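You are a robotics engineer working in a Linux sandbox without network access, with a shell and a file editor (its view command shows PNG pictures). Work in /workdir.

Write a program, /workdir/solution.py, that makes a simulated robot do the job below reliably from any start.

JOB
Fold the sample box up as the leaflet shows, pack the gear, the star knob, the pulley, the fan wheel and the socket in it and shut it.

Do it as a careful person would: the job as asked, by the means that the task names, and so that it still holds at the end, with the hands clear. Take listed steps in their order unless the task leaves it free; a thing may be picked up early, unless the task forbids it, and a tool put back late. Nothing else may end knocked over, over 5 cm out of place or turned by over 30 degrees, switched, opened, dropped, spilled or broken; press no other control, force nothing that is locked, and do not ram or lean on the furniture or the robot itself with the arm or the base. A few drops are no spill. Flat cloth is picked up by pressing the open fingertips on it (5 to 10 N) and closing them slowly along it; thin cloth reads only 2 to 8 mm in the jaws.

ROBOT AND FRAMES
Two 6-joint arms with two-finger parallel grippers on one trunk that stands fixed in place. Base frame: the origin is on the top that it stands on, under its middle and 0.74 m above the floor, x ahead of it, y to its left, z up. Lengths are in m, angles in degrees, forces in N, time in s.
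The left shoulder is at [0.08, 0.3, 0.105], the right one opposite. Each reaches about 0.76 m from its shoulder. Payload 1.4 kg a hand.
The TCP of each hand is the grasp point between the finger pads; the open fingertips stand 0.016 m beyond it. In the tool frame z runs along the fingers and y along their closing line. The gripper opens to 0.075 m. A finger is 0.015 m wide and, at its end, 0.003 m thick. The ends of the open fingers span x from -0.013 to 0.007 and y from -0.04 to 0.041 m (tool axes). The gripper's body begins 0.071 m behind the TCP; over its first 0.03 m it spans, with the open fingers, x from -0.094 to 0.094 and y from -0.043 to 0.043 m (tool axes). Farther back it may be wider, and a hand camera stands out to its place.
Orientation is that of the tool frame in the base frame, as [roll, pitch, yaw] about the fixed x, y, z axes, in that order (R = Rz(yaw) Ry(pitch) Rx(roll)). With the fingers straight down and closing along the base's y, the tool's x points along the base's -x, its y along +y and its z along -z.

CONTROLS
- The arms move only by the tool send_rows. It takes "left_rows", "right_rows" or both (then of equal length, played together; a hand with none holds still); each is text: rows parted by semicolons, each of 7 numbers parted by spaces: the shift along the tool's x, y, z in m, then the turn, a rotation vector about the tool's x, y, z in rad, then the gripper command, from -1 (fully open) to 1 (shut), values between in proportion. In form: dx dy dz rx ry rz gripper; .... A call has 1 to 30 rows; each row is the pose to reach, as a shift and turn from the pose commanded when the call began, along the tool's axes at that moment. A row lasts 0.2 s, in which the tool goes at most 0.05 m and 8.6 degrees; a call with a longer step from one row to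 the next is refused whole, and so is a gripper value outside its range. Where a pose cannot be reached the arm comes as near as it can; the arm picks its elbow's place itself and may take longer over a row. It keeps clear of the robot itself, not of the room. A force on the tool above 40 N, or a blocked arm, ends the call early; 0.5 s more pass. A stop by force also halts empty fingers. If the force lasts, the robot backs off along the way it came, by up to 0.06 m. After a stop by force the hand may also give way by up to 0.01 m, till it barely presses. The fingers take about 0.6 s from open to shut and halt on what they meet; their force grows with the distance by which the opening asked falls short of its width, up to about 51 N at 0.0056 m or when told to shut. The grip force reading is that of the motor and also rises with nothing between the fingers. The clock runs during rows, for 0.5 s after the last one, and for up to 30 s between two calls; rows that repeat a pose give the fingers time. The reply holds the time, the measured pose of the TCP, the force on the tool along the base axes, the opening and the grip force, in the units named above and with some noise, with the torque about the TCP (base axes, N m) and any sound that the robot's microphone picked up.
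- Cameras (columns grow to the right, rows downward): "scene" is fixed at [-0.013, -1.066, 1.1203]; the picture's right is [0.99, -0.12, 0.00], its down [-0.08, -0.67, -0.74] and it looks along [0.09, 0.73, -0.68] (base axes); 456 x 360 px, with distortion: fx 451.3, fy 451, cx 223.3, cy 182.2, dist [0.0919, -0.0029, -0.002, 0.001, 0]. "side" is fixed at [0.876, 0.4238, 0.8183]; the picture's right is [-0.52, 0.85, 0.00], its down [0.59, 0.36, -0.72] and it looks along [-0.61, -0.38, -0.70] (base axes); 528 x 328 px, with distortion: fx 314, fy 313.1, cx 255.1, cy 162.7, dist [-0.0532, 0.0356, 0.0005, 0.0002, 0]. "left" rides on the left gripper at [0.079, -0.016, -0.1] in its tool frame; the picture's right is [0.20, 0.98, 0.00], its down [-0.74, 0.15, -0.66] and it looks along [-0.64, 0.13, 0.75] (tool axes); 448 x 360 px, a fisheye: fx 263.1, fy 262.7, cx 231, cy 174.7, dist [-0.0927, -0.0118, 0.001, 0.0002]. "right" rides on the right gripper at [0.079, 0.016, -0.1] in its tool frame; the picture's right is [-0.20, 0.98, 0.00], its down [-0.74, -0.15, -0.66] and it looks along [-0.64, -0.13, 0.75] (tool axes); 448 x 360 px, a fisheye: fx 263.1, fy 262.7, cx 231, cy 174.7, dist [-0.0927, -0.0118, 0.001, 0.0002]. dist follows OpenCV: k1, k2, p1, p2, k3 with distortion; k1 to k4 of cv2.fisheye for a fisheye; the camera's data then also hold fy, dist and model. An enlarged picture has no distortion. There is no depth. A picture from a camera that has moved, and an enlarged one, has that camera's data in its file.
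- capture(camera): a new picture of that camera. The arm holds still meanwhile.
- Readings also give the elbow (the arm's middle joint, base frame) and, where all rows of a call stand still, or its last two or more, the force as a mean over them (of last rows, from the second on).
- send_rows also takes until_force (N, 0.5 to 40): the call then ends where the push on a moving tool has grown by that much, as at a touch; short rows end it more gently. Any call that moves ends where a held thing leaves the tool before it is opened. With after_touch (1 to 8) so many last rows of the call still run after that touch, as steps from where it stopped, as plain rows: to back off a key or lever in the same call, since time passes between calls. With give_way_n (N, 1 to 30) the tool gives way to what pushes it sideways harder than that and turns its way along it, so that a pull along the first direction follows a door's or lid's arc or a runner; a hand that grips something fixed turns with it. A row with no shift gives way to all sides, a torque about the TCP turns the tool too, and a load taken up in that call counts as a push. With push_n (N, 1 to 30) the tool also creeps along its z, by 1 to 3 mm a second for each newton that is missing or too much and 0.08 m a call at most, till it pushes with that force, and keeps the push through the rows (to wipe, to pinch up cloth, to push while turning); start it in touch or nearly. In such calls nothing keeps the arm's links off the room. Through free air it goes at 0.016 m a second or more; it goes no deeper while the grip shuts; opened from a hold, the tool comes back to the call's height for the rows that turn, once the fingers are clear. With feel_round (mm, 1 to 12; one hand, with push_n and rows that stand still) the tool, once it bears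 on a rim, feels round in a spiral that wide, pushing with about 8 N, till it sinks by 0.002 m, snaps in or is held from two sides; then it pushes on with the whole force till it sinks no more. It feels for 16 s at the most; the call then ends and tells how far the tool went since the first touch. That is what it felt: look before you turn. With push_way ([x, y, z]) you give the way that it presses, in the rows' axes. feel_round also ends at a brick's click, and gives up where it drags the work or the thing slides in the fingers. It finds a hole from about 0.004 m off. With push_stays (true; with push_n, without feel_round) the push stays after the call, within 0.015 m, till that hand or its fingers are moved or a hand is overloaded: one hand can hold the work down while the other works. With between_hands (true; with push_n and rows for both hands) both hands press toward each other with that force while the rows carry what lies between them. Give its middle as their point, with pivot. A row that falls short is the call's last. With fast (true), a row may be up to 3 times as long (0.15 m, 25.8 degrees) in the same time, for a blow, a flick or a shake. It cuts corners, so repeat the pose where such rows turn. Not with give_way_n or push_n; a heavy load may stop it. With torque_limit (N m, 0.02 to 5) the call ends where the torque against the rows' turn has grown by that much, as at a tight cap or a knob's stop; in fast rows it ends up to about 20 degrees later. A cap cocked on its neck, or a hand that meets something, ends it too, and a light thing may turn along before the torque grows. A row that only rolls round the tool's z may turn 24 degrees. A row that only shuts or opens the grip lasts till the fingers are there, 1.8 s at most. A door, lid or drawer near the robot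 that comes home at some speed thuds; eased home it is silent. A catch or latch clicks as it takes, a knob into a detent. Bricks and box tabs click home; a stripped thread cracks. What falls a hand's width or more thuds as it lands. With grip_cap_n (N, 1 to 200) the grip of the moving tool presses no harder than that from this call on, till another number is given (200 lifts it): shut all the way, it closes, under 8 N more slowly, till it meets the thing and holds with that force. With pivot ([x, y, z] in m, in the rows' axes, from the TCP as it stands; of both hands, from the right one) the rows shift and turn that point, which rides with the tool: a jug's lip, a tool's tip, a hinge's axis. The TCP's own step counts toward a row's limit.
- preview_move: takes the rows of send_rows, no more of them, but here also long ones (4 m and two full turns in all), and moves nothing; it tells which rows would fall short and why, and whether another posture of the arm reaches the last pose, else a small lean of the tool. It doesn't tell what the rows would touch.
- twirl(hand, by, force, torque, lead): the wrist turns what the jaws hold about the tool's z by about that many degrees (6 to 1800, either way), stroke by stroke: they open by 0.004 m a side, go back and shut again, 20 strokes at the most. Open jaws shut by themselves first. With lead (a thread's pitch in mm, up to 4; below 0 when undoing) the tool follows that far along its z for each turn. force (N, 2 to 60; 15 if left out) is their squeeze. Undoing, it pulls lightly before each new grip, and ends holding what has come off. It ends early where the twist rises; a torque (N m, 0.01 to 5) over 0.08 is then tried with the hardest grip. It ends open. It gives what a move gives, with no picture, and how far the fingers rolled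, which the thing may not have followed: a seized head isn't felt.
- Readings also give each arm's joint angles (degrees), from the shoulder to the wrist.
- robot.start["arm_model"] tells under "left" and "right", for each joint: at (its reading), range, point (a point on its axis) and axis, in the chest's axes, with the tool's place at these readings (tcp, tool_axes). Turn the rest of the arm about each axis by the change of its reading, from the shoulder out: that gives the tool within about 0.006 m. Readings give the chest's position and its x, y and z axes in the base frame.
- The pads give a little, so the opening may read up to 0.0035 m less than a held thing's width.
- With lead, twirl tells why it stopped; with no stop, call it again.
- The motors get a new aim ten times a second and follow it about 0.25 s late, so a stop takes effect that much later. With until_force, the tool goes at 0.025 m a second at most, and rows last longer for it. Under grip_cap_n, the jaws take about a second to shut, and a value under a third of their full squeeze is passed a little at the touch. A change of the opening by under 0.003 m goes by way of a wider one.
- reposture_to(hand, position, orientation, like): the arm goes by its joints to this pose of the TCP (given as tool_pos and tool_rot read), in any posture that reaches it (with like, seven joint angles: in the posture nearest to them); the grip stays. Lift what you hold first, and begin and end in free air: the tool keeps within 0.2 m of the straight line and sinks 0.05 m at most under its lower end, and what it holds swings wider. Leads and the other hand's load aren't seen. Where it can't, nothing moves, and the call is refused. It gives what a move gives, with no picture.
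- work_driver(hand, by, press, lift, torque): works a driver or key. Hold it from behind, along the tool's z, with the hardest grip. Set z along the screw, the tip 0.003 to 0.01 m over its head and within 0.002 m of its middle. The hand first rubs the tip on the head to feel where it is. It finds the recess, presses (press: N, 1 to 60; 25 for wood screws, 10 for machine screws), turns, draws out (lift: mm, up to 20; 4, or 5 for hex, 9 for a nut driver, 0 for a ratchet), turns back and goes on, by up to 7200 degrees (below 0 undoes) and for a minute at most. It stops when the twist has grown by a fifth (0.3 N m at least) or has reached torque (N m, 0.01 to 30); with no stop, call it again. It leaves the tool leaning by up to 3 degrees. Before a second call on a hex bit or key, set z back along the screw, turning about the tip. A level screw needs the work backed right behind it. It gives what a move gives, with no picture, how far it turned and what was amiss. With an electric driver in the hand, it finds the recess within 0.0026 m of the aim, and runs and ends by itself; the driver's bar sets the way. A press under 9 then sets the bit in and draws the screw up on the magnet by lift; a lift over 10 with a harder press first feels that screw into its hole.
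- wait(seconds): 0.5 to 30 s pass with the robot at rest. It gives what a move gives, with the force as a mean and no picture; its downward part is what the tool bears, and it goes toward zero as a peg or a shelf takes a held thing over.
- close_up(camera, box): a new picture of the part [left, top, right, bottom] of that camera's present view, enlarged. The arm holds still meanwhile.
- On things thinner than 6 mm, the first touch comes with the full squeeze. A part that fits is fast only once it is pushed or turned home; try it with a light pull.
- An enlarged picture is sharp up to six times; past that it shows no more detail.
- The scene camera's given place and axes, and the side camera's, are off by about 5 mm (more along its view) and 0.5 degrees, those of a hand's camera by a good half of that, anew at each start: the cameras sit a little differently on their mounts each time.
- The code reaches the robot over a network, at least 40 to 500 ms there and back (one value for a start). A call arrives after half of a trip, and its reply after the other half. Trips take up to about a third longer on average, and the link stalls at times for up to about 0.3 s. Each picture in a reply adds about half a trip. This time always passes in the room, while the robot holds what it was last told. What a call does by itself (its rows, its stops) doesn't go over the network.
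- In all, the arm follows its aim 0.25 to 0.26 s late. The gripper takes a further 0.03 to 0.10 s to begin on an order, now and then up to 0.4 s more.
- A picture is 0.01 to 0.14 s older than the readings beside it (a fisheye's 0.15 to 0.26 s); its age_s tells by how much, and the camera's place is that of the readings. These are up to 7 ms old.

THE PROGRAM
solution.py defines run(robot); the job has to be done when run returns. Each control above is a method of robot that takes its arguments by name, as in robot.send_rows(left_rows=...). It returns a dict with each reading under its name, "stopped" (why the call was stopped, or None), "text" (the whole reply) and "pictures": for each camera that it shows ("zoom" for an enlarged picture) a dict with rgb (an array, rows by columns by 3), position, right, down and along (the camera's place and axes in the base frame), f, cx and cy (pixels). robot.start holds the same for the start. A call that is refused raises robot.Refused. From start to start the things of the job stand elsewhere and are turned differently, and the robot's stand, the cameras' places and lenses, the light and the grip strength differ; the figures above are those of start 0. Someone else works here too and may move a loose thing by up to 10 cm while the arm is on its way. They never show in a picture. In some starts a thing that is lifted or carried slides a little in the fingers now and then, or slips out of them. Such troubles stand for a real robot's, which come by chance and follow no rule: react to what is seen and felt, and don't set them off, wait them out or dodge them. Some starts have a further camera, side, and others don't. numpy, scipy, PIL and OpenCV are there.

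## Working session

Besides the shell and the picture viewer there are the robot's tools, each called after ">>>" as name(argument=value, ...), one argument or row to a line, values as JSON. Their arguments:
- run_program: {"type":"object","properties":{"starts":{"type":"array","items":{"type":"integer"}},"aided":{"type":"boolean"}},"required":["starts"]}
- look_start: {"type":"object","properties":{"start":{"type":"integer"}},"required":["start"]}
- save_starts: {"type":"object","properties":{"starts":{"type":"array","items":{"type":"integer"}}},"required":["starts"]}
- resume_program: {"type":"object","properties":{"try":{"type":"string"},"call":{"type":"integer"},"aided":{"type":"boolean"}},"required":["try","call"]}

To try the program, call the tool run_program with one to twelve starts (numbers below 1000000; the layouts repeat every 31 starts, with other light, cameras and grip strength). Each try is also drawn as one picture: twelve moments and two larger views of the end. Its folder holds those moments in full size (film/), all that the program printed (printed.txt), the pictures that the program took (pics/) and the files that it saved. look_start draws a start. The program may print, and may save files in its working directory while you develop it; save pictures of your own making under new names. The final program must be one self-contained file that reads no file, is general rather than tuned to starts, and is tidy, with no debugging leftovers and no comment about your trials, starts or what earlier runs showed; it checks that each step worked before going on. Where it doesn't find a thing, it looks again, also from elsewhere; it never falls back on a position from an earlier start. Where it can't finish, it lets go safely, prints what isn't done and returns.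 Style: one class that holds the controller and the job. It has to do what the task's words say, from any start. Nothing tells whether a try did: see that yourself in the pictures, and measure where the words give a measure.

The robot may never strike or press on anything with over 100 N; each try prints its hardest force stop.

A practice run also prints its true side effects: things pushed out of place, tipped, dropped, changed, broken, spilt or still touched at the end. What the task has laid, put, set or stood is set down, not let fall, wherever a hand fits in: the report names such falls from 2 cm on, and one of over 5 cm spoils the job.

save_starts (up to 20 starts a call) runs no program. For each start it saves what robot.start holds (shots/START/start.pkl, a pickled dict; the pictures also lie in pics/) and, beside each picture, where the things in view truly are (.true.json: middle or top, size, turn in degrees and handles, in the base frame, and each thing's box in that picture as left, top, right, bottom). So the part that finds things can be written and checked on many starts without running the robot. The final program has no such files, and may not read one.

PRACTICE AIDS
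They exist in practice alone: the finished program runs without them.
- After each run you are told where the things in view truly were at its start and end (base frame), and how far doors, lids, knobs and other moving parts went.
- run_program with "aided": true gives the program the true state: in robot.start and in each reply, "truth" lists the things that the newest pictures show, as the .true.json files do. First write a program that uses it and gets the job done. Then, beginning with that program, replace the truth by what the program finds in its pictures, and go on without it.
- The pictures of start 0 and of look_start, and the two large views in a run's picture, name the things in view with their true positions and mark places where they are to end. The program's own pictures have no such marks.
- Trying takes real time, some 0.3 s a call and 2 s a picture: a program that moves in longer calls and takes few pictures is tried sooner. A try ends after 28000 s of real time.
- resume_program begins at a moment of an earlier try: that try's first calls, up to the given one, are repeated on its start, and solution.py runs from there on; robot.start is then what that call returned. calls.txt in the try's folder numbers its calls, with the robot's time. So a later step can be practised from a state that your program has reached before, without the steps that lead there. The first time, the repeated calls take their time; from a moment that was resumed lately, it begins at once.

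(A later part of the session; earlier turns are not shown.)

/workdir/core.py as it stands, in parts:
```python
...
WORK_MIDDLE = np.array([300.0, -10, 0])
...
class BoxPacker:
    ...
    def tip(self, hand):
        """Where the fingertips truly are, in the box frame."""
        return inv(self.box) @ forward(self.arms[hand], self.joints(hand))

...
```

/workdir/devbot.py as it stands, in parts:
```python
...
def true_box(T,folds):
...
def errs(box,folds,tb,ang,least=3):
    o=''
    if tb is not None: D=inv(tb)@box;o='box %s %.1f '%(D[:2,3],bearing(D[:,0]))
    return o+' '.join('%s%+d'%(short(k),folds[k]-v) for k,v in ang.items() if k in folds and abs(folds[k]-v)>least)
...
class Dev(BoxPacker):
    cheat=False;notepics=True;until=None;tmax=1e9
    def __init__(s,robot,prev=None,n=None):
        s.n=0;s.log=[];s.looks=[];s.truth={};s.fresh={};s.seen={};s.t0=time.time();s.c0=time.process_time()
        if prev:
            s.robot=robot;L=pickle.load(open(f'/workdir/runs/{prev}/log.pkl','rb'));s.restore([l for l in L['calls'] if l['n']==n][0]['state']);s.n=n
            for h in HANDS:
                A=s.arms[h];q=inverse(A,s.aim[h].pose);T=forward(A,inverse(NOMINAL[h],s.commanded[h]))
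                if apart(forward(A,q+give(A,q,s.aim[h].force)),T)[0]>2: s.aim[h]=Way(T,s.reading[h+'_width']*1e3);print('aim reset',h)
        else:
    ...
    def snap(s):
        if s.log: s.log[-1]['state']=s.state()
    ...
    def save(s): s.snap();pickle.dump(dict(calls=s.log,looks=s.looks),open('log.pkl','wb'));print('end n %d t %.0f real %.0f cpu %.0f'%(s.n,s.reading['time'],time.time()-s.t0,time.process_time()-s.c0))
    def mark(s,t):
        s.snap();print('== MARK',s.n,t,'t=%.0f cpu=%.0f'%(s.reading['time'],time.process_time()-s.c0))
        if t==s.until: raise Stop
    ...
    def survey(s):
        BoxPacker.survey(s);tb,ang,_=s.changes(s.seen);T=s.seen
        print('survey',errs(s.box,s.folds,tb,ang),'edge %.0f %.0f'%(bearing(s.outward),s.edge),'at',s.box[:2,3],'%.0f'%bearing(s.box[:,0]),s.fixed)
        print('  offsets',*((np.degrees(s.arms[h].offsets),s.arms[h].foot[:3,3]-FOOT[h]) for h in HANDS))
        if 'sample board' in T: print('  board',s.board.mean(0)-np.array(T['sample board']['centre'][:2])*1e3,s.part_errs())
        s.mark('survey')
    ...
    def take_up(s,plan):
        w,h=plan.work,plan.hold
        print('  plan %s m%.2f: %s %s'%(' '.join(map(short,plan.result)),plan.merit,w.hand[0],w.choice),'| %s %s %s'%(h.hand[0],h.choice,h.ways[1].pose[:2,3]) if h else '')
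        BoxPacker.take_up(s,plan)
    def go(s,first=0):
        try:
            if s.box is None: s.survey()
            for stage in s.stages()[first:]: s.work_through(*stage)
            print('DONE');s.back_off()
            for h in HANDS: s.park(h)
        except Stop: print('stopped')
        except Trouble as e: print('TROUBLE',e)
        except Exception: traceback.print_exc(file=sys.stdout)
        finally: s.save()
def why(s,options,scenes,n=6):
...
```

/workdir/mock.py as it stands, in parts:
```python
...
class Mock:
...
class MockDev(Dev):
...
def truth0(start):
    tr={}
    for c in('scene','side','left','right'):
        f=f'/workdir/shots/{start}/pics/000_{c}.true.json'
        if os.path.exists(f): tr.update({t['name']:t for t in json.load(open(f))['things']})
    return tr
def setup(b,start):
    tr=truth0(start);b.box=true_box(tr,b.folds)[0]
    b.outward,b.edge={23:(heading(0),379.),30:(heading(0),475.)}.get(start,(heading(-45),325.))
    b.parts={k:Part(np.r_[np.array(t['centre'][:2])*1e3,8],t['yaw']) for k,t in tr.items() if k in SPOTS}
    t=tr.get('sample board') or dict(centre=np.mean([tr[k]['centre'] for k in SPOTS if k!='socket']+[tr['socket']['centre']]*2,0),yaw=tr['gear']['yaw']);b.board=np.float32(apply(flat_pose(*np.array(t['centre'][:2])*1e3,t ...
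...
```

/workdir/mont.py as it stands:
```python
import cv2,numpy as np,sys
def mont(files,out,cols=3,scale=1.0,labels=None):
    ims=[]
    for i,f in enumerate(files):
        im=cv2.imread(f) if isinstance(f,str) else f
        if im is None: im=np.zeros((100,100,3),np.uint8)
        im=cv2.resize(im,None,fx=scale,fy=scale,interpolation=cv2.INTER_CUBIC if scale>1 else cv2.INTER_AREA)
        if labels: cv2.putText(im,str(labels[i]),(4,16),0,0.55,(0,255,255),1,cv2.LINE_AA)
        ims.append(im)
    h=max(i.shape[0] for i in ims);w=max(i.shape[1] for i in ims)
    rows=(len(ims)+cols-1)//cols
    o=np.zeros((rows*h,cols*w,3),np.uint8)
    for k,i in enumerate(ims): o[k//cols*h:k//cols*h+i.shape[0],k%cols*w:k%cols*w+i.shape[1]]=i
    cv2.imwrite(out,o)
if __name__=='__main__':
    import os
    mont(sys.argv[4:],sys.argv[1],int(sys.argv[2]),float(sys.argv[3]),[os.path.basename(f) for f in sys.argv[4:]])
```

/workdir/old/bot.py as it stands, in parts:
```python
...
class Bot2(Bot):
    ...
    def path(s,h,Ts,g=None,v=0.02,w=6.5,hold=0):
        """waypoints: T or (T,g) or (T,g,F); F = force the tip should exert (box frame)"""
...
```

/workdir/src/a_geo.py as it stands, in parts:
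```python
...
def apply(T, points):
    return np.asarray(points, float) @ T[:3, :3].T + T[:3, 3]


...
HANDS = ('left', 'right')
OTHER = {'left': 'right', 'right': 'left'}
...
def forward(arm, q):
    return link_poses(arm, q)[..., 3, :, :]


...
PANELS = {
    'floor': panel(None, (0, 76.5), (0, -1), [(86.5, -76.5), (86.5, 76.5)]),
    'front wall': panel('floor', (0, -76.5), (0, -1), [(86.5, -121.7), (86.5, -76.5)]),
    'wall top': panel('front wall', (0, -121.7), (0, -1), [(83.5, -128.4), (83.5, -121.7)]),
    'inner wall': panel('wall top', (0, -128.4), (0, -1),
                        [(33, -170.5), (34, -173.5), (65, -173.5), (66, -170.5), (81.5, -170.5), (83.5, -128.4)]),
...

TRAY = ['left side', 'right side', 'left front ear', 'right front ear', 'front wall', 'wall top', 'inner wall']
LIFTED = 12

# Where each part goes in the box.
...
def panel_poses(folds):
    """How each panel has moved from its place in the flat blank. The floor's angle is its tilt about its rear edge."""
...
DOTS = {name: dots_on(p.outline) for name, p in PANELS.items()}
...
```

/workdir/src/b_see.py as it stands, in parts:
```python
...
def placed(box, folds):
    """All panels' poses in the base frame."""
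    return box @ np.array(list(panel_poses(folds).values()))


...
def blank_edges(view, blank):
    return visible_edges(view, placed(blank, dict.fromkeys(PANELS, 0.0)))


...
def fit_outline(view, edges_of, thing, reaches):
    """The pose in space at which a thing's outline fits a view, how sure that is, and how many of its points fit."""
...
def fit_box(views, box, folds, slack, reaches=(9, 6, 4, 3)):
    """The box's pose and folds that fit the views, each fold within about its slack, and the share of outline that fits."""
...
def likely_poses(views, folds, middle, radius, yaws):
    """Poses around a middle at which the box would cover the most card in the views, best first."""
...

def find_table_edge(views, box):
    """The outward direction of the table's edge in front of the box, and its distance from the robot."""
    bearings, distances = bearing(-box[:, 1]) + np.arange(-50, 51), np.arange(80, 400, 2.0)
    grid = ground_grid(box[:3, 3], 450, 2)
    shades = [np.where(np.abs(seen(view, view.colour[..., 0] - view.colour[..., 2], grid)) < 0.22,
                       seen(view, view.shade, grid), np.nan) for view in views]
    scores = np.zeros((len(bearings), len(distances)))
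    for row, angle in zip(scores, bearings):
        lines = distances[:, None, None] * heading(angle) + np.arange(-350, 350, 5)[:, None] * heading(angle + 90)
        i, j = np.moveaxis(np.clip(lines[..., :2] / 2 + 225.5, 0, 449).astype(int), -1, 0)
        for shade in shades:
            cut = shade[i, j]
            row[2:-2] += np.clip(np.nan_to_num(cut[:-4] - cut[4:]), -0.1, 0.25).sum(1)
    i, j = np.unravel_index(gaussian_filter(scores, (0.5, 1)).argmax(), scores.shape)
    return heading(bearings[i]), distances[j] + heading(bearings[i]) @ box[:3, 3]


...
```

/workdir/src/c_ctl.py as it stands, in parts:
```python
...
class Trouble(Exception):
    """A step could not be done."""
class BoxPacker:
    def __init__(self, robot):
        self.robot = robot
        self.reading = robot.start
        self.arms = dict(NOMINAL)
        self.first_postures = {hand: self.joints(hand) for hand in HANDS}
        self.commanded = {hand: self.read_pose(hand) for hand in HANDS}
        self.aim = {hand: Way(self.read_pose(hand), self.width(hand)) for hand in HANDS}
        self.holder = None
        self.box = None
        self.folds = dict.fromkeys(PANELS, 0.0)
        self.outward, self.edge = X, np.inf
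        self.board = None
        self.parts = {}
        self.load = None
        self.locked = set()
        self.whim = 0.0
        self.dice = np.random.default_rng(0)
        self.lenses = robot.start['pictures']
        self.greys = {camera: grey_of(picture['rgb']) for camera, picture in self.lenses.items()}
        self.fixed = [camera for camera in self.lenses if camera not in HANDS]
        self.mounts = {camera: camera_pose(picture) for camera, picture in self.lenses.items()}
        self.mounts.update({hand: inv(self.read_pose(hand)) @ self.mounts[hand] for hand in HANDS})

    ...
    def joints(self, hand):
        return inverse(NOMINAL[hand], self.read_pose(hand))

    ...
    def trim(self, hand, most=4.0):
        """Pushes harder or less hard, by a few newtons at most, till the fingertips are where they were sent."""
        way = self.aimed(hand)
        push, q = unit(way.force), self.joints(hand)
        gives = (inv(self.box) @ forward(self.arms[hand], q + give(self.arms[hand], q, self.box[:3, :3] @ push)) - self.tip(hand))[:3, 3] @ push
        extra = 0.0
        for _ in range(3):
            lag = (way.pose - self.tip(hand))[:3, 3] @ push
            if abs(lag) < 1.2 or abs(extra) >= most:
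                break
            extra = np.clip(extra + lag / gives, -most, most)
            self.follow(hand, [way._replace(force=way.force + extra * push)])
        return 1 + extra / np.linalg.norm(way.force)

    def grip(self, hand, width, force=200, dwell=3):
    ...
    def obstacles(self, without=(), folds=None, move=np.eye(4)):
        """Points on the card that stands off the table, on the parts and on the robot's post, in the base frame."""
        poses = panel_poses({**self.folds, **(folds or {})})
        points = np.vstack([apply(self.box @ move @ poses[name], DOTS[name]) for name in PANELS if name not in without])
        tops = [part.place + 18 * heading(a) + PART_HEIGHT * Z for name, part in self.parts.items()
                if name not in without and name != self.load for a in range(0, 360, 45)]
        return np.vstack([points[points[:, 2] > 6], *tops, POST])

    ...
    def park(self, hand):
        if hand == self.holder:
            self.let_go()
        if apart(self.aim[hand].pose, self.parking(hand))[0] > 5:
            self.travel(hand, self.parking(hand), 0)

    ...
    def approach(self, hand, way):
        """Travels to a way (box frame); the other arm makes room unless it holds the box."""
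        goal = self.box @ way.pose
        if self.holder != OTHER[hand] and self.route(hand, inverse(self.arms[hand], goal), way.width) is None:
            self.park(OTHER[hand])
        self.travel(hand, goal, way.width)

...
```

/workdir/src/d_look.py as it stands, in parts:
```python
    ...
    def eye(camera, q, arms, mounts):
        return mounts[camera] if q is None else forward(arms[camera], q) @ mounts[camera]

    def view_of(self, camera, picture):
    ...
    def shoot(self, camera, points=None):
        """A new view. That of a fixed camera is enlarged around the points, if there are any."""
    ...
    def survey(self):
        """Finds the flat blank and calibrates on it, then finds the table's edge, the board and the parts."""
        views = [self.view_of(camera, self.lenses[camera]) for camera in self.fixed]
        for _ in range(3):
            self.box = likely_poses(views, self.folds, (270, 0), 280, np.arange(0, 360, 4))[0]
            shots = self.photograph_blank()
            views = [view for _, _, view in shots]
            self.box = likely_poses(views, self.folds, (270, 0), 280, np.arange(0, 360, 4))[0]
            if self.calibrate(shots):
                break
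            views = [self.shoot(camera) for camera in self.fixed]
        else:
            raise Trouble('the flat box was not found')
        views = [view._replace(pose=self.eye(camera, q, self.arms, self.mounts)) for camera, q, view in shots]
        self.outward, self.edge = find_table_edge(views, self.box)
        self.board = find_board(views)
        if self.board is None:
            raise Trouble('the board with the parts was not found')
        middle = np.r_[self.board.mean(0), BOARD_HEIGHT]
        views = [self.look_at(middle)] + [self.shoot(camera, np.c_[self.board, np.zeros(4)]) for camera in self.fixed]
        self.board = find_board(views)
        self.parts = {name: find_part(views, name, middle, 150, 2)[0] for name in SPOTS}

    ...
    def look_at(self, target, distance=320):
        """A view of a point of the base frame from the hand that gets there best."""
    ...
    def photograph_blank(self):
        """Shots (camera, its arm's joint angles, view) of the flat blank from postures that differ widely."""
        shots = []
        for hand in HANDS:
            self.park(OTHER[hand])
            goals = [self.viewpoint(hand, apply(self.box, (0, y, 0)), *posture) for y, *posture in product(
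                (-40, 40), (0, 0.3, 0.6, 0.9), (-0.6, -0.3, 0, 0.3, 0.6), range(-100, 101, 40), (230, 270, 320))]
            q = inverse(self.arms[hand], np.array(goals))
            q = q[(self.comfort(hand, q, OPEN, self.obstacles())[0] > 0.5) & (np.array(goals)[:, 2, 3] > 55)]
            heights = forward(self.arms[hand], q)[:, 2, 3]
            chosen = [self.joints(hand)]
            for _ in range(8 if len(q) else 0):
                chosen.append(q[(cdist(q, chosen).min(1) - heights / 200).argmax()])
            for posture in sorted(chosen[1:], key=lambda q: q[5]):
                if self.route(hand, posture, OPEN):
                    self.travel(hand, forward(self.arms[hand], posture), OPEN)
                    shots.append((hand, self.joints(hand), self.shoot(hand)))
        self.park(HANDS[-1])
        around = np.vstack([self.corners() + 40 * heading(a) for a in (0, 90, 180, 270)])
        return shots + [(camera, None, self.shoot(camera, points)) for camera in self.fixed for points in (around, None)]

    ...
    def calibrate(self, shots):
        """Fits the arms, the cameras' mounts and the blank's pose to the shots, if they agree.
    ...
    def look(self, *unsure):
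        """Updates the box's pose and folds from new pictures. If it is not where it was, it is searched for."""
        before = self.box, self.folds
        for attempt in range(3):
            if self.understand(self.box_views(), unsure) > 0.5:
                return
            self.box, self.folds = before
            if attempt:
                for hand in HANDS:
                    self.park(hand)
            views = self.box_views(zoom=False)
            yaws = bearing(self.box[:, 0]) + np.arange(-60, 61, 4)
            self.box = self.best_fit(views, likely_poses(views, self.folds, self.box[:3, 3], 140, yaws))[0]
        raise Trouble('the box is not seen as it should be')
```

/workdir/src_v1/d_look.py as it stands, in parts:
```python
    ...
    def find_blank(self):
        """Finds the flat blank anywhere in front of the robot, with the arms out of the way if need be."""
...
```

```bash
cd /workdir; python3 - <<'E'
s=open('src/d_look.py').read()
a=s.index("        views = [self.view_of(camera, self.lenses");b=s.index("        else:\n            raise Trouble('the flat box")
s=s[:a]+'''        for _ in range(3):
            for hand in HANDS:
                self.park(hand)
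            self.box = find_blank([self.shoot(camera) for camera in self.fixed])
            shots = self.photograph_blank()
            if self.calibrate(shots):
                break
'''+s[b:]
s=s.replace("""            self.park(OTHER[hand])
            goals =""","""            goals =""").replace("""                    shots.append((hand, self.joints(hand), self.shoot(hand)))
        self.park(HANDS[-1])
""","""                    shots.append((hand, self.joints(hand), self.shoot(hand)))
            self.park(hand)
""")
open('src/d_look.py','w').write(s)
s=open('src/b_see.py').read()
s=s.replace("placed(blank, dict.fromkeys(PANELS, 0.0))","placed(blank, FLAT)").replace("def find_table_edge",'''def find_blank(views):
    """The likeliest pose of the flat blank."""
    def fitting(guess):
        return sum(fit_outline(view, blank_edges, guess, (22, 16, 11, 7, 5))[2] for view in views)
    return max(likely_poses(views, FLAT, (270, 0), 280, np.arange(0, 360, 4)), key=fitting)


def find_table_edge''')
open('src/b_see.py','w').write(s)
s=open('src/a_geo.py').read()
s=s.replace("\n\nTRAY = [","\nFLAT = dict.fromkeys(PANELS, 0.0)\nTRAY = [")
open('src/a_geo.py','w').write(s)
s=open('src/c_ctl.py').read()
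s=s.replace("self.folds = dict.fromkeys(PANELS, 0.0)","self.folds = dict(FLAT)").replace("""        poses = panel_poses({**self.folds, **(folds or {})})
        points = np.vstack([apply(self.box @ move @ poses[name], DOTS[name]) for name in PANELS if name not in without])""","""        poses = panel_poses({**self.folds, **(folds or {})})
        points = np.vstack([apply(self.box @ move @ poses[name], DOTS[name]) for name in PANELS if name not in without])""").replace("self.box = None","self.box = np.eye(4)")
open('src/c_ctl.py','w').write(s)
s=open('devbot.py').read()
s=s.replace("if s.box is None: s.survey()","if s.board is None: s.survey()")
open('devbot.py','w').write(s)
E
sh mk.sh; cat > t21.py <<'E'
from mock import *
for st in range(31):
    m=Mock(st);b=BoxPacker(m);tb=true_box(truth0(st),b.folds)[0];o=''
    for cams in (b.fixed,['scene']):
        V=[b.view_of(c,m.start['pictures'][c]) for c in cams];t=time.time();g=likely_poses(V, FLAT, (270, 0), 280, np.arange(0, 360, 4))
        sc=[int(sum(fit_outline(view, blank_edges, x, (22, 16, 11, 7, 5))[2] for view in V)) for x in g]
        o+='%d %s %s  '%(len(cams),errs(g[np.argmax(sc)],{},tb,{}),sc)
    print(st,o,'%.1f'%(time.time()-t))
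E
python3 t21.py
```

```text
0 2 box [11.7 2.2] 3.3  [241, 239, 78, 102]  1 box [11.8 -3.4] 7.3  [113, 96, 36, 19]   0.2
1 2 box [-3.6 1.1] -2.0  [277, 277, 113, 99]  1 box [-5.0 4.9] 6.0  [160, 160, 24, 139]   0.2
2 2 box [7.0 0.3] 0.9  [288, 280, 103, 19]  1 box [12.7 0.9] 0.9  [150, 126, 59, 38]   0.2
3 2 box [8.5 23] -5.8  [213, 93, 123, 55]  1 box [15.8 17.8] -5.8  [121, 66, 28, 12]   0.2
4 2 box [-9.8 1.6] -2.1  [290, 77, 123, 146]  1 box [-16.6 -13.5] -2.1  [142, 25, 142, 19]   0.2
5 2 box [-10.8 7.9] -3.6  [289, 290, 93, 37]  1 box [-23 11.6] 4.4  [149, 149, 149, 38]   0.2
6 2 box [1.2 11.7] 0.8  [267, 93, 97, 153]  1 box [-5.8 22] -7.2  [134, 54, 134, 47]   0.2
7 2 box [-8.0 12.0] -4.1  [244, 243, 79, 69]  1 box [-2.4 12.5] -4.1  [159, 51, 51, 12]   0.2
8 2 box [4.5 10.6] 2.0  [280, 280, 104, 280]  1 box [-7.0 35] 2.0  [142, 142, 142, 142]   0.2
9 2 box [-0.5 18.9] 3.7  [305, 109, 123, 188]  1 box [2.5 4.8] -4.3  [150, 150, 150, 150]   0.2
10 2 box [-7.8 2.9] 1.2  [305, 303, 108, 109]  1 box [-8.4 11.8] 1.2  [160, 158, 45, 53]   0.2
11 2 box [-2.5 16.4] 3.2  [252, 84, 248, 100]  1 box [-0.9 5.2] -4.8  [138, 65, 60, 27]   0.2
12 2 box [27 -21] 6.6  [161, 99, 162, 48]  1 box [4.3 18.0] -5.4  [139, 138, 63, 16]   0.2
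13 2 box [-5.7 13.1] 4.7  [243, 96, 79, 100]  1 box [-8.8 22] -7.3  [89, 89, 48, 27]   0.2
14 2 box [-7.7 -17.5] -3.1  [286, 287, 283, 117]  1 box [-3.2 16.6] 0.9  [138, 137, 137, 54]   0.2
15 2 box [-3.3 0.9] -1.3  [305, 139, 138, 49]  1 box [17.6 15.2] -1.3  [134, 156, 156, 77]   0.2
16 2 box [-2.1 2.4] 0.0  [272, 108, 84, 21]  1 box [-0.3 7.7] -4.0  [120, 121, 53, 121]   0.2
17 2 box [-6.1 12.3] -0.3  [302, 126, 124, 70]  1 box [5.7 28] -0.3  [62, 158, 158, 62]   0.2
18 2 box [-9.0 21] 3.2  [277, 95, 87, 99]  1 box [-12.0 25] 3.2  [142, 142, 18, 56]   0.2
19 2 box [-8.4 -8.8] -1.0  [283, 93, 68, 104]  1 box [-2.8 -9.6] 7.0  [137, 137, 59, 40]   0.2
20 2 box [8.2 13.6] -0.9  [132, 298, 289, 128]  1 box [22 22] -0.9  [130, 70, 36, 36]   0.2
21 2 box [14.4 16.4] -1.4  [265, 122, 110, 126]  1 box [34 19.1] 2.6  [130, 58, 129, 26]   0.2
22 2 box [-6.9 9.8] -0.3  [360, 98, 120, 24]  1 box [-10.9 20] -0.3  [179, 66, 47, 177]   0.3
23 2 box [-14.7 -4.6] -0.7  [89, 341, 48, 107]  1 box [-16.7 -39] -0.7  [65, 26, 54, 182]   0.2
24 2 box [3.6 -2.2] 0.7  [305, 304, 108, 69]  1 box [28 16.5] -3.3  [53, 26, 15, 129]   0.2
25 2 box [-4.4 -0.3] 3.9  [254, 89, 252, 46]  1 box [-7.5 2.3] -0.1  [149, 64, 149, 26]   0.2
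26 2 box [-1.6 18.1] 3.4  [93, 276, 281, 278]  1 box [7.5 2.7] -0.6  [155, 148, 64, 18]   0.2
27 2 box [-1.4 8.3] -1.9  [129, 354, 51, 8]  1 box [2.1 16.5] 2.1  [76, 185, 185, 49]   0.2
28 2 box [3.3 -6.5] 4.0  [98, 89, 78, 226]  1 box [-16.3 -2.6] -8.0  [65, 63, 152, 151]   0.2
29 2 box [-8.7 12.7] 1.1  [338, 96, 107, 59]  1 box [-15.5 2.0] -2.9  [176, 49, 54, 25]   0.2
30 2 box [19.8 3.9] 4.2  [104, 38, 202, 233]  1 box [23 108] -179.8  [59, 53, 46, 35]   0.2
```

```bash
cd /workdir; python3 mont.py v/a.png 2 1.5 shots/30/pics/000_scene.png shots/30/pics/000_side.png shots/23/pics/000_scene.png shots/23/pics/000_side.png; ls shots/*/pics/000_side.png | wc -l; ls runs/049*/pics/000_side.png | wc -l
```

```text
31
8
```

View /workdir/v/a.png

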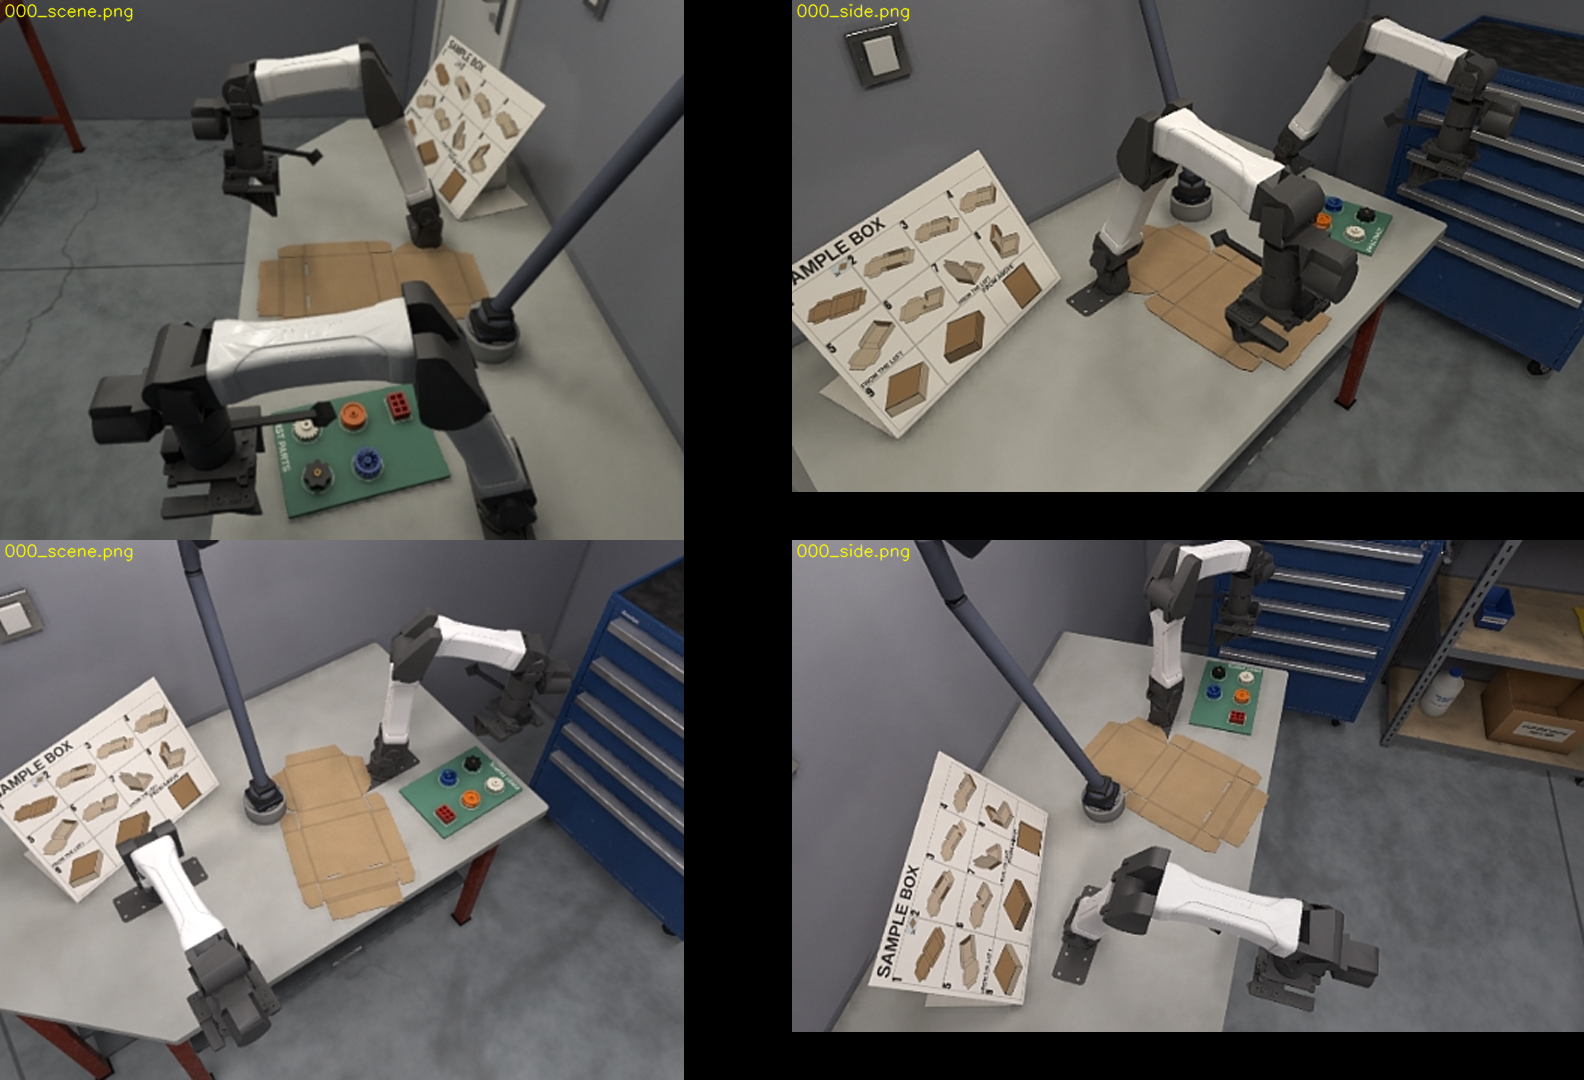

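```bash
cd /workdir; python3 - <<'E'
from mock import *
names=set()
for st in range(31):
    T=truth0(st);names|=set(k for k in T if not k.startswith('sample box'))
    L=[t for k,t in T.items() if 'leaf' in k]
    if st in(0,1,2,3,4,5,23,30): print(st,[{k:v for k,v in t.items() if k!='box'} for t in L])
print(names)
E
python3 mock.py 23 30 2>&1 | cut -c1-170 | grep -v "^== MARK" | awk '!/station/ || NR<45' | head -70
```

```text
0 []
1 []
2 []
3 []
4 []
5 []
23 []
30 []
{'fan wheel', 'sample board', 'gear', 'pulley', 'star knob', 'socket'}
START 23 [194 99] 73
  plan rs m0.87: l (-1, 25, 28) 
  plan rs m0.62: l (-1, 12, -18, 0) | r (180, 15, -95) [-40 0.0]
    station [194 99] 73 merit 1.00
  plan ls m0.88: l (1, -25, 28) 
  plan ls m0.73: r (-1, 24, 18, 0) | l (0, 0, 50) [40 0.0]
    station [278 -10.0] 90 merit 0.00
    station [278 -40] 90 merit 0.00
    station [278 20] 90 merit 0.00
    station [278 -70] 90 merit 0.00
    station [278 50] 90 merit 0.00
    station [278 -100] 90 merit 0.00
    station [278 80] 90 merit 0.00
    station [278 -130] 90 merit 0.00
    station [278 110] 90 merit 0.00
    station [278 -160] 90 merit 0.00
    station [278 140] 90 merit 0.00
    station [278 -190] 90 merit 0.00
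    station [278 170] 90 merit 0.00
fold the right front ear: no place was found to work at
    station [278 -10.0] 90 merit 0.00
    station [278 -40] 90 merit 0.00
    station [278 20] 90 merit 0.00
    station [278 -70] 90 merit 0.00
    station [278 50] 90 merit 0.00
    station [278 -100] 90 merit 0.00
    station [278 80] 90 merit 0.00
    station [278 -130] 90 merit 0.00
    station [278 110] 90 merit 0.00
    station [278 -160] 90 merit 0.00
    station [278 140] 90 merit 0.00
    station [278 -190] 90 merit 0.00
    station [278 170] 90 merit 0.00
fold the right front ear: no place was found to work at
    station [278 -10.0] 90 merit 0.00
    station [278 -40] 90 merit 0.00
    station [278 20] 90 merit 0.00
    station [278 -70] 90 merit 0.00
    station [278 50] 90 merit 0.00
    station [278 -100] 90 merit 0.00
    station [278 80] 90 merit 0.00
    station [278 -130] 90 merit 0.00
    station [278 110] 90 merit 0.00
    station [278 -160] 90 merit 0.00
fold the right front ear: no place was found to work at
fold the right front ear: no place was found to work at
fold the right front ear: no place was found to work at
fold the right front ear: no place was found to work at
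fold the right front ear: no place was found to work at
TROUBLE could not fold the right front ear
end t 128 calls 47 pics 30 cpu 79
START 30 [267 -172] 92
  plan ls m0.88: r (1, -25, 28) 
  plan ls m0.93: r (1, 12, 0, -22) | l (180, 15, 95) [40 0.0]
  plan rs m1.00: r (-1, 0, 28) 
  plan rs m0.88: l (-1, 24, 0, 0) | r (0, 0, -50) [-40 0.0]
fold the right front ear: no place was found to work at
fold the right front ear: no place was found to work at
fold the right front ear: no place was found to work at
fold the right front ear: no place was found to work at
fold the right front ear: no place was found to work at
fold the right front ear: no place was found to work at
fold the right front ear: no place was found to work at
TROUBLE could not fold the right front ear
end t 123 calls 47 pics 30 cpu 30
```

```bash
cd /workdir; python3 - <<'E'
s=open('src/b_see.py').read()
a=s.index("def find_blank");b=s.index("def find_table_edge")
s=s[:a]+'''def find_blank(views):
    """The pose of the flat blank, from the view that shows it best."""
    fits = [fit_box([view], guess, FLAT, dict.fromkeys(PANELS, 0.1), (22, 16, 11, 7, 5, 3))
            for view, first in product(views, (0, 180))
            for guess in likely_poses([view], FLAT, (270, 0), 280, np.arange(first, first + 180, 4))[:3]]
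    return max(fits, key=lambda fit: fit[2])[0]


'''+s[b:]
open('src/b_see.py','w').write(s)
s=open('src/d_look.py').read()
s=s.replace('''        for _ in range(3):
            for hand in HANDS:
                self.park(hand)
            self.box = find_blank([self.shoot(camera) for camera in self.fixed])
''','''        for attempt in range(3):
            views = [self.look_at(WORK_MIDDLE + y * Y, 400) for y in (-120, 120) if attempt]
            for hand in HANDS:
                self.park(hand)
            self.box = find_blank(views + [self.shoot(camera) for camera in self.fixed])
''')
open('src/d_look.py','w').write(s)
s=open('devbot.py').read()
s=s.replace('''    def go(s,first=0):
        try:''','''    def go(s,first=0):
        out=sys.stdout
        if s.quiet: sys.stdout=open('dev.txt','w',buffering=1)
        s.end='?'
        try:''').replace("print('DONE');","s.end='DONE';").replace("except Stop: print('stopped')","except Stop: s.end='stopped'").replace("print('TROUBLE',e)","s.end='TROUBLE %s'%e").replace("except Exception: traceback.print_exc(file=sys.stdout)","except Exception as e: traceback.print_exc(file=sys.stdout);s.end='CRASH %r'%e").replace("finally: s.save()","finally: print(s.end);s.save();sys.stdout=out;print(s.end,'after',getattr(s,'last',None))").replace("cheat=False;","cheat=False;quiet=True;").replace("        s.snap();print('== MARK'","        s.last=t;s.snap();print('== MARK'")
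s=s.replace('''        BoxPacker.take_up(s,plan)
''','''        BoxPacker.take_up(s,plan)
        if s.holder: print('  holder',s.holder[0],'z %.1f'%s.tip(s.holder)[2,3],'lean %.0f'%np.degrees(np.arccos(-s.tip(s.holder)[2,2])),'F',np.array(s.reading[s.holder+'_ft_force']))
''')
open('devbot.py','w').write(s)
s=open('mock.py').read()
s=s.replace("    pics=0\n","    pics=0;quiet=False\n")
open('mock.py','w').write(s)
E
sh mk.sh; cat > t21.py <<'E'
from mock import *
for st in range(31):
    m=Mock(st);b=BoxPacker(m);tb=true_box(truth0(st),b.folds)[0];o=''
    for cams in (b.fixed,['scene']):
        V=[b.view_of(c,m.start['pictures'][c]) for c in cams];t=time.time()
        o+='%s  '%(errs(find_blank(V),{},tb,{}))
    print(st,o,'%.1f'%(time.time()-t),end=' | ' if st%2 else '\n')
for st in (0,5,23,30):
    m=Mock(st);b=MockDev(m);setup(b,st);t=time.time();b.shoot=lambda *a:None
    for h in HANDS: b.park(h)
    S=b.photograph_blank();print(st,'%.1f'%(time.time()-t),m.r['time'])
    for c,q,_ in S:
        if q is not None: print('   ',c,np.degrees(q).round(),forward(b.arms[c],q)[:3,3])
E
python3 t21.py
```

```text
0 box [5.4 -0.3] -0.3   box [6.1 -1.2] 0.7    0.3
1 box [-9.6 0.5] 0.7   box [-0.8 -12.0] 0.3    0.3 | 2 box [9.0 -13.8] -0.4   box [9.0 -13.8] -0.4    0.3
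3 box [15.7 9.7] -0.0   box [15.7 9.7] -0.0    0.3 | 4 box [1.2 -3.8] 0.1   box [-13.2 -5.4] 0.5    0.3
5 box [1.3 6.3] -0.1   box [-12.8 -1.9] 0.6    0.3 | 6 box [-13.9 5.1] -0.2   box [-13.9 5.1] -0.2    0.3
7 box [0.4 -2.0] 0.3   box [2.5 2.6] -0.7    0.3 | 8 box [1.5 5.1] 0.2   box [-6.1 16.2] -0.1    0.3
9 box [-6.3 2.8] -1.2   box [11.4 2.2] -0.1    0.3 | 10 box [-3.3 0.9] 0.4   box [-6.5 -2.9] -0.3    0.3
11 box [4.7 -0.8] -0.0   box [4.7 -0.8] -0.0    0.3 | 12 box [18.1 8.5] 0.2   box [18.1 8.5] 0.2    0.3
13 box [-1.1 6.6] 0.3   box [-12.3 -1.5] 0.1    0.3 | 14 box [-8.1 0.5] -0.1   box [0.8 3.0] 0.1    0.3
15 box [-1.7 -10.3] 0.3   box [9.8 -7.2] 0.2    0.3 | 16 box [1.0 3.5] 0.1   box [1.0 3.5] 0.1    0.3
17 box [-5.5 4.1] 0.0   box [-3.6 2.0] -0.5    0.3 | 18 box [-4.9 13.9] -0.3   box [-4.9 13.9] -0.3    0.3
19 box [-10.7 -13.3] 0.4   box [-10.7 -13.3] 0.4    0.3 | 20 box [16.0 0.6] -0.2   box [16.0 0.6] -0.2    0.3
21 box [9.7 3.5] 0.1   box [33 7.2] 0.1    0.3 | 22 box [-1.9 5.9] -0.0   box [-6.0 3.0] -0.7    0.3
23 box [-6.8 -1.6] 0.1   box [-1.1 -22] 0.0    0.3 | 24 box [21 -3.4] 0.0   box [21 -3.4] 0.0    0.3
25 box [-0.3 -10.9] -0.2   box [-0.3 -10.9] -0.2    0.3 | 26 box [7.4 0.4] -0.0   box [7.4 0.4] -0.0    0.3
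27 box [-0.5 1.0] -0.3   box [5.6 -2.8] -0.4    0.3 | 28 box [-0.7 -1.2] -0.4   box [3.0 7.8] 0.6    0.3
29 box [-10.5 1.3] -0.2   box [-10.5 1.3] -0.2    0.3 | 30 box [9.4 -1.8] 0.6   box [18.2 -2.9] 0.3    0.3
0 0.6 60.0
    left [19.0 -12.0 118 80 50 -105] [226 152 116]
    left [78 -29 151 18.0 98 -91] [191 27 74]
    left [81 32 71 82 106 -43] [192 -43 95]
    left [34 -22 140 42 46 -38] [176 96 64]
    left [80 -20 138 23 112 20] [167 17.4 69]
    left [72 28 73 81 107 67] [186 -46 93]
    left [28 -4.0 139 25 46 81] [224 35 69]
    left [116 -28 139 58 136 91] [66 85 79]
    right [47 -27 146 32 51 -105] [183 -47 65]
    right [65 20 84 78 73 -68] [189 11.4 93]
    right [56 -27 143 27 67 -22] [160 -48 69]
    right [77 -21 131 43 113 27] [167 -67 80]
    right [67 19.0 84 76 90 54] [155 22 98]
    right [40 -26 151 25 57 82] [157 -44 73]
    right [118 -22 131 73 137 109] [69 -95 98]
5 0.2 64.2
    left [42 16.0 88 77 73 -107] [311 56 93]
    left [25 -24 145 30 51 -103] [281 109 65]
    left [81 -23 150 22 122 -84] [232 72 73]
    left [54 -29 144 24 93 -17.0] [243 88 71]
    left [82 5.0 112 67 124 11.0] [186 90 82]
    left [18.0 -23 150 22 58 84] [259 95 73]
    left [43 16.0 89 75 90 93] [284 32 98]
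    left [101 -30 140 67 137 101] [131 123 79]
    right [50 22 88 64 57 -110] [278 57 80]
    right [80 -11.0 142 14.0 118 -91] [236 -7.6 73]
    right [36 -7.0 131 24 54 -58] [287 -40 64]
    right [82 28 86 66 124 -38] [234 39 83]
    right [77 -4.0 126 18.0 110 18.0] [192 48 69]
    right [42 35 75 68 56 41] [271 57 83]
    right [23 2.0 134 21 48 87] [284 -35 69]
    right [82 22 88 64 123 110] [182 100 80]
23 0.5 64.0
    left [42 0.0 107 76 74 -110] [258 107 93]
    left [-1.0 -30 140 66 43 -99] [227 199 79]
    left [127 -12.0 139 68 128 -38] [98 132 77]
    left [66 -5.0 112 73 90 -17.0] [155 115 98]
    left [74 19.0 93 81 118 46] [190 58 84]
    left [17.0 18.0 101 80 65 62] [269 117 86]
    left [11.0 -27 142 50 59 69] [218 138 83]
    left [109 -28 138 71 130 98] [92 132 73]
    right [76 -14.0 142 11.0 96 -93] [209 26 74]
    right [55 24 79 74 56 -77] [224 52 103]
    right [44 2.0 122 24 53 -20] [243 13.5 64]
    right [78 -7.0 129 19.0 110 18.0] [185 35 69]
    right [85 30 76 69 124 33] [175 82 80]
    right [52 32 80 67 56 40] [194 75 83]
    right [35 5.0 131 19.0 49 90] [242 18.1 69]
    right [83 19.0 92 63 123 111] [174 87 80]
30 0.2 63.00000000000001
    left [67 3.0 125 11.0 75 -92] [229 -104 71]
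    left [83 53 47 77 124 -84] [255 -170 84]
    left [53 29 82 47 55 -23] [253 -112 73]
    left [79 23 97 25 124 15.0] [242 -133 64]
    left [50 52 47 78 56 44] [261 -133 83]
    left [84 8.0 119 17.0 123 92] [166 -131 65]
    left [46 18.0 116 16.0 52 97] [242 -104 69]
    left [75 44 52 74 123 106] [249 -174 80]
    right [-23 -30 140 64 43 -97] [257 -271 79]
    right [36 1.0 106 73 90 -92] [309 -174 98]
    right [83 -14.0 147 47 137 -56] [237 -165 69]
    right [70 11.0 107 80 116 16.0] [194 -136 85]
    right [-3.0 22 94 80 64 26] [327 -214 86]
    right [-27 -14.0 147 47 43 56] [271 -231 69]
    right [19.0 1.0 106 73 90 92] [305 -167 98]
    right [84 -29 138 72 130 99] [160 -163 73]
```

```bash
cd /workdir
cat > solution.py <<'E'
import sys;sys.path.insert(0,'/workdir')
from devbot import *
def run(robot):
    b=Dev(robot);b.cheat=True;b.tmax=1100;b.go()
E
```

```text
(no output)
```

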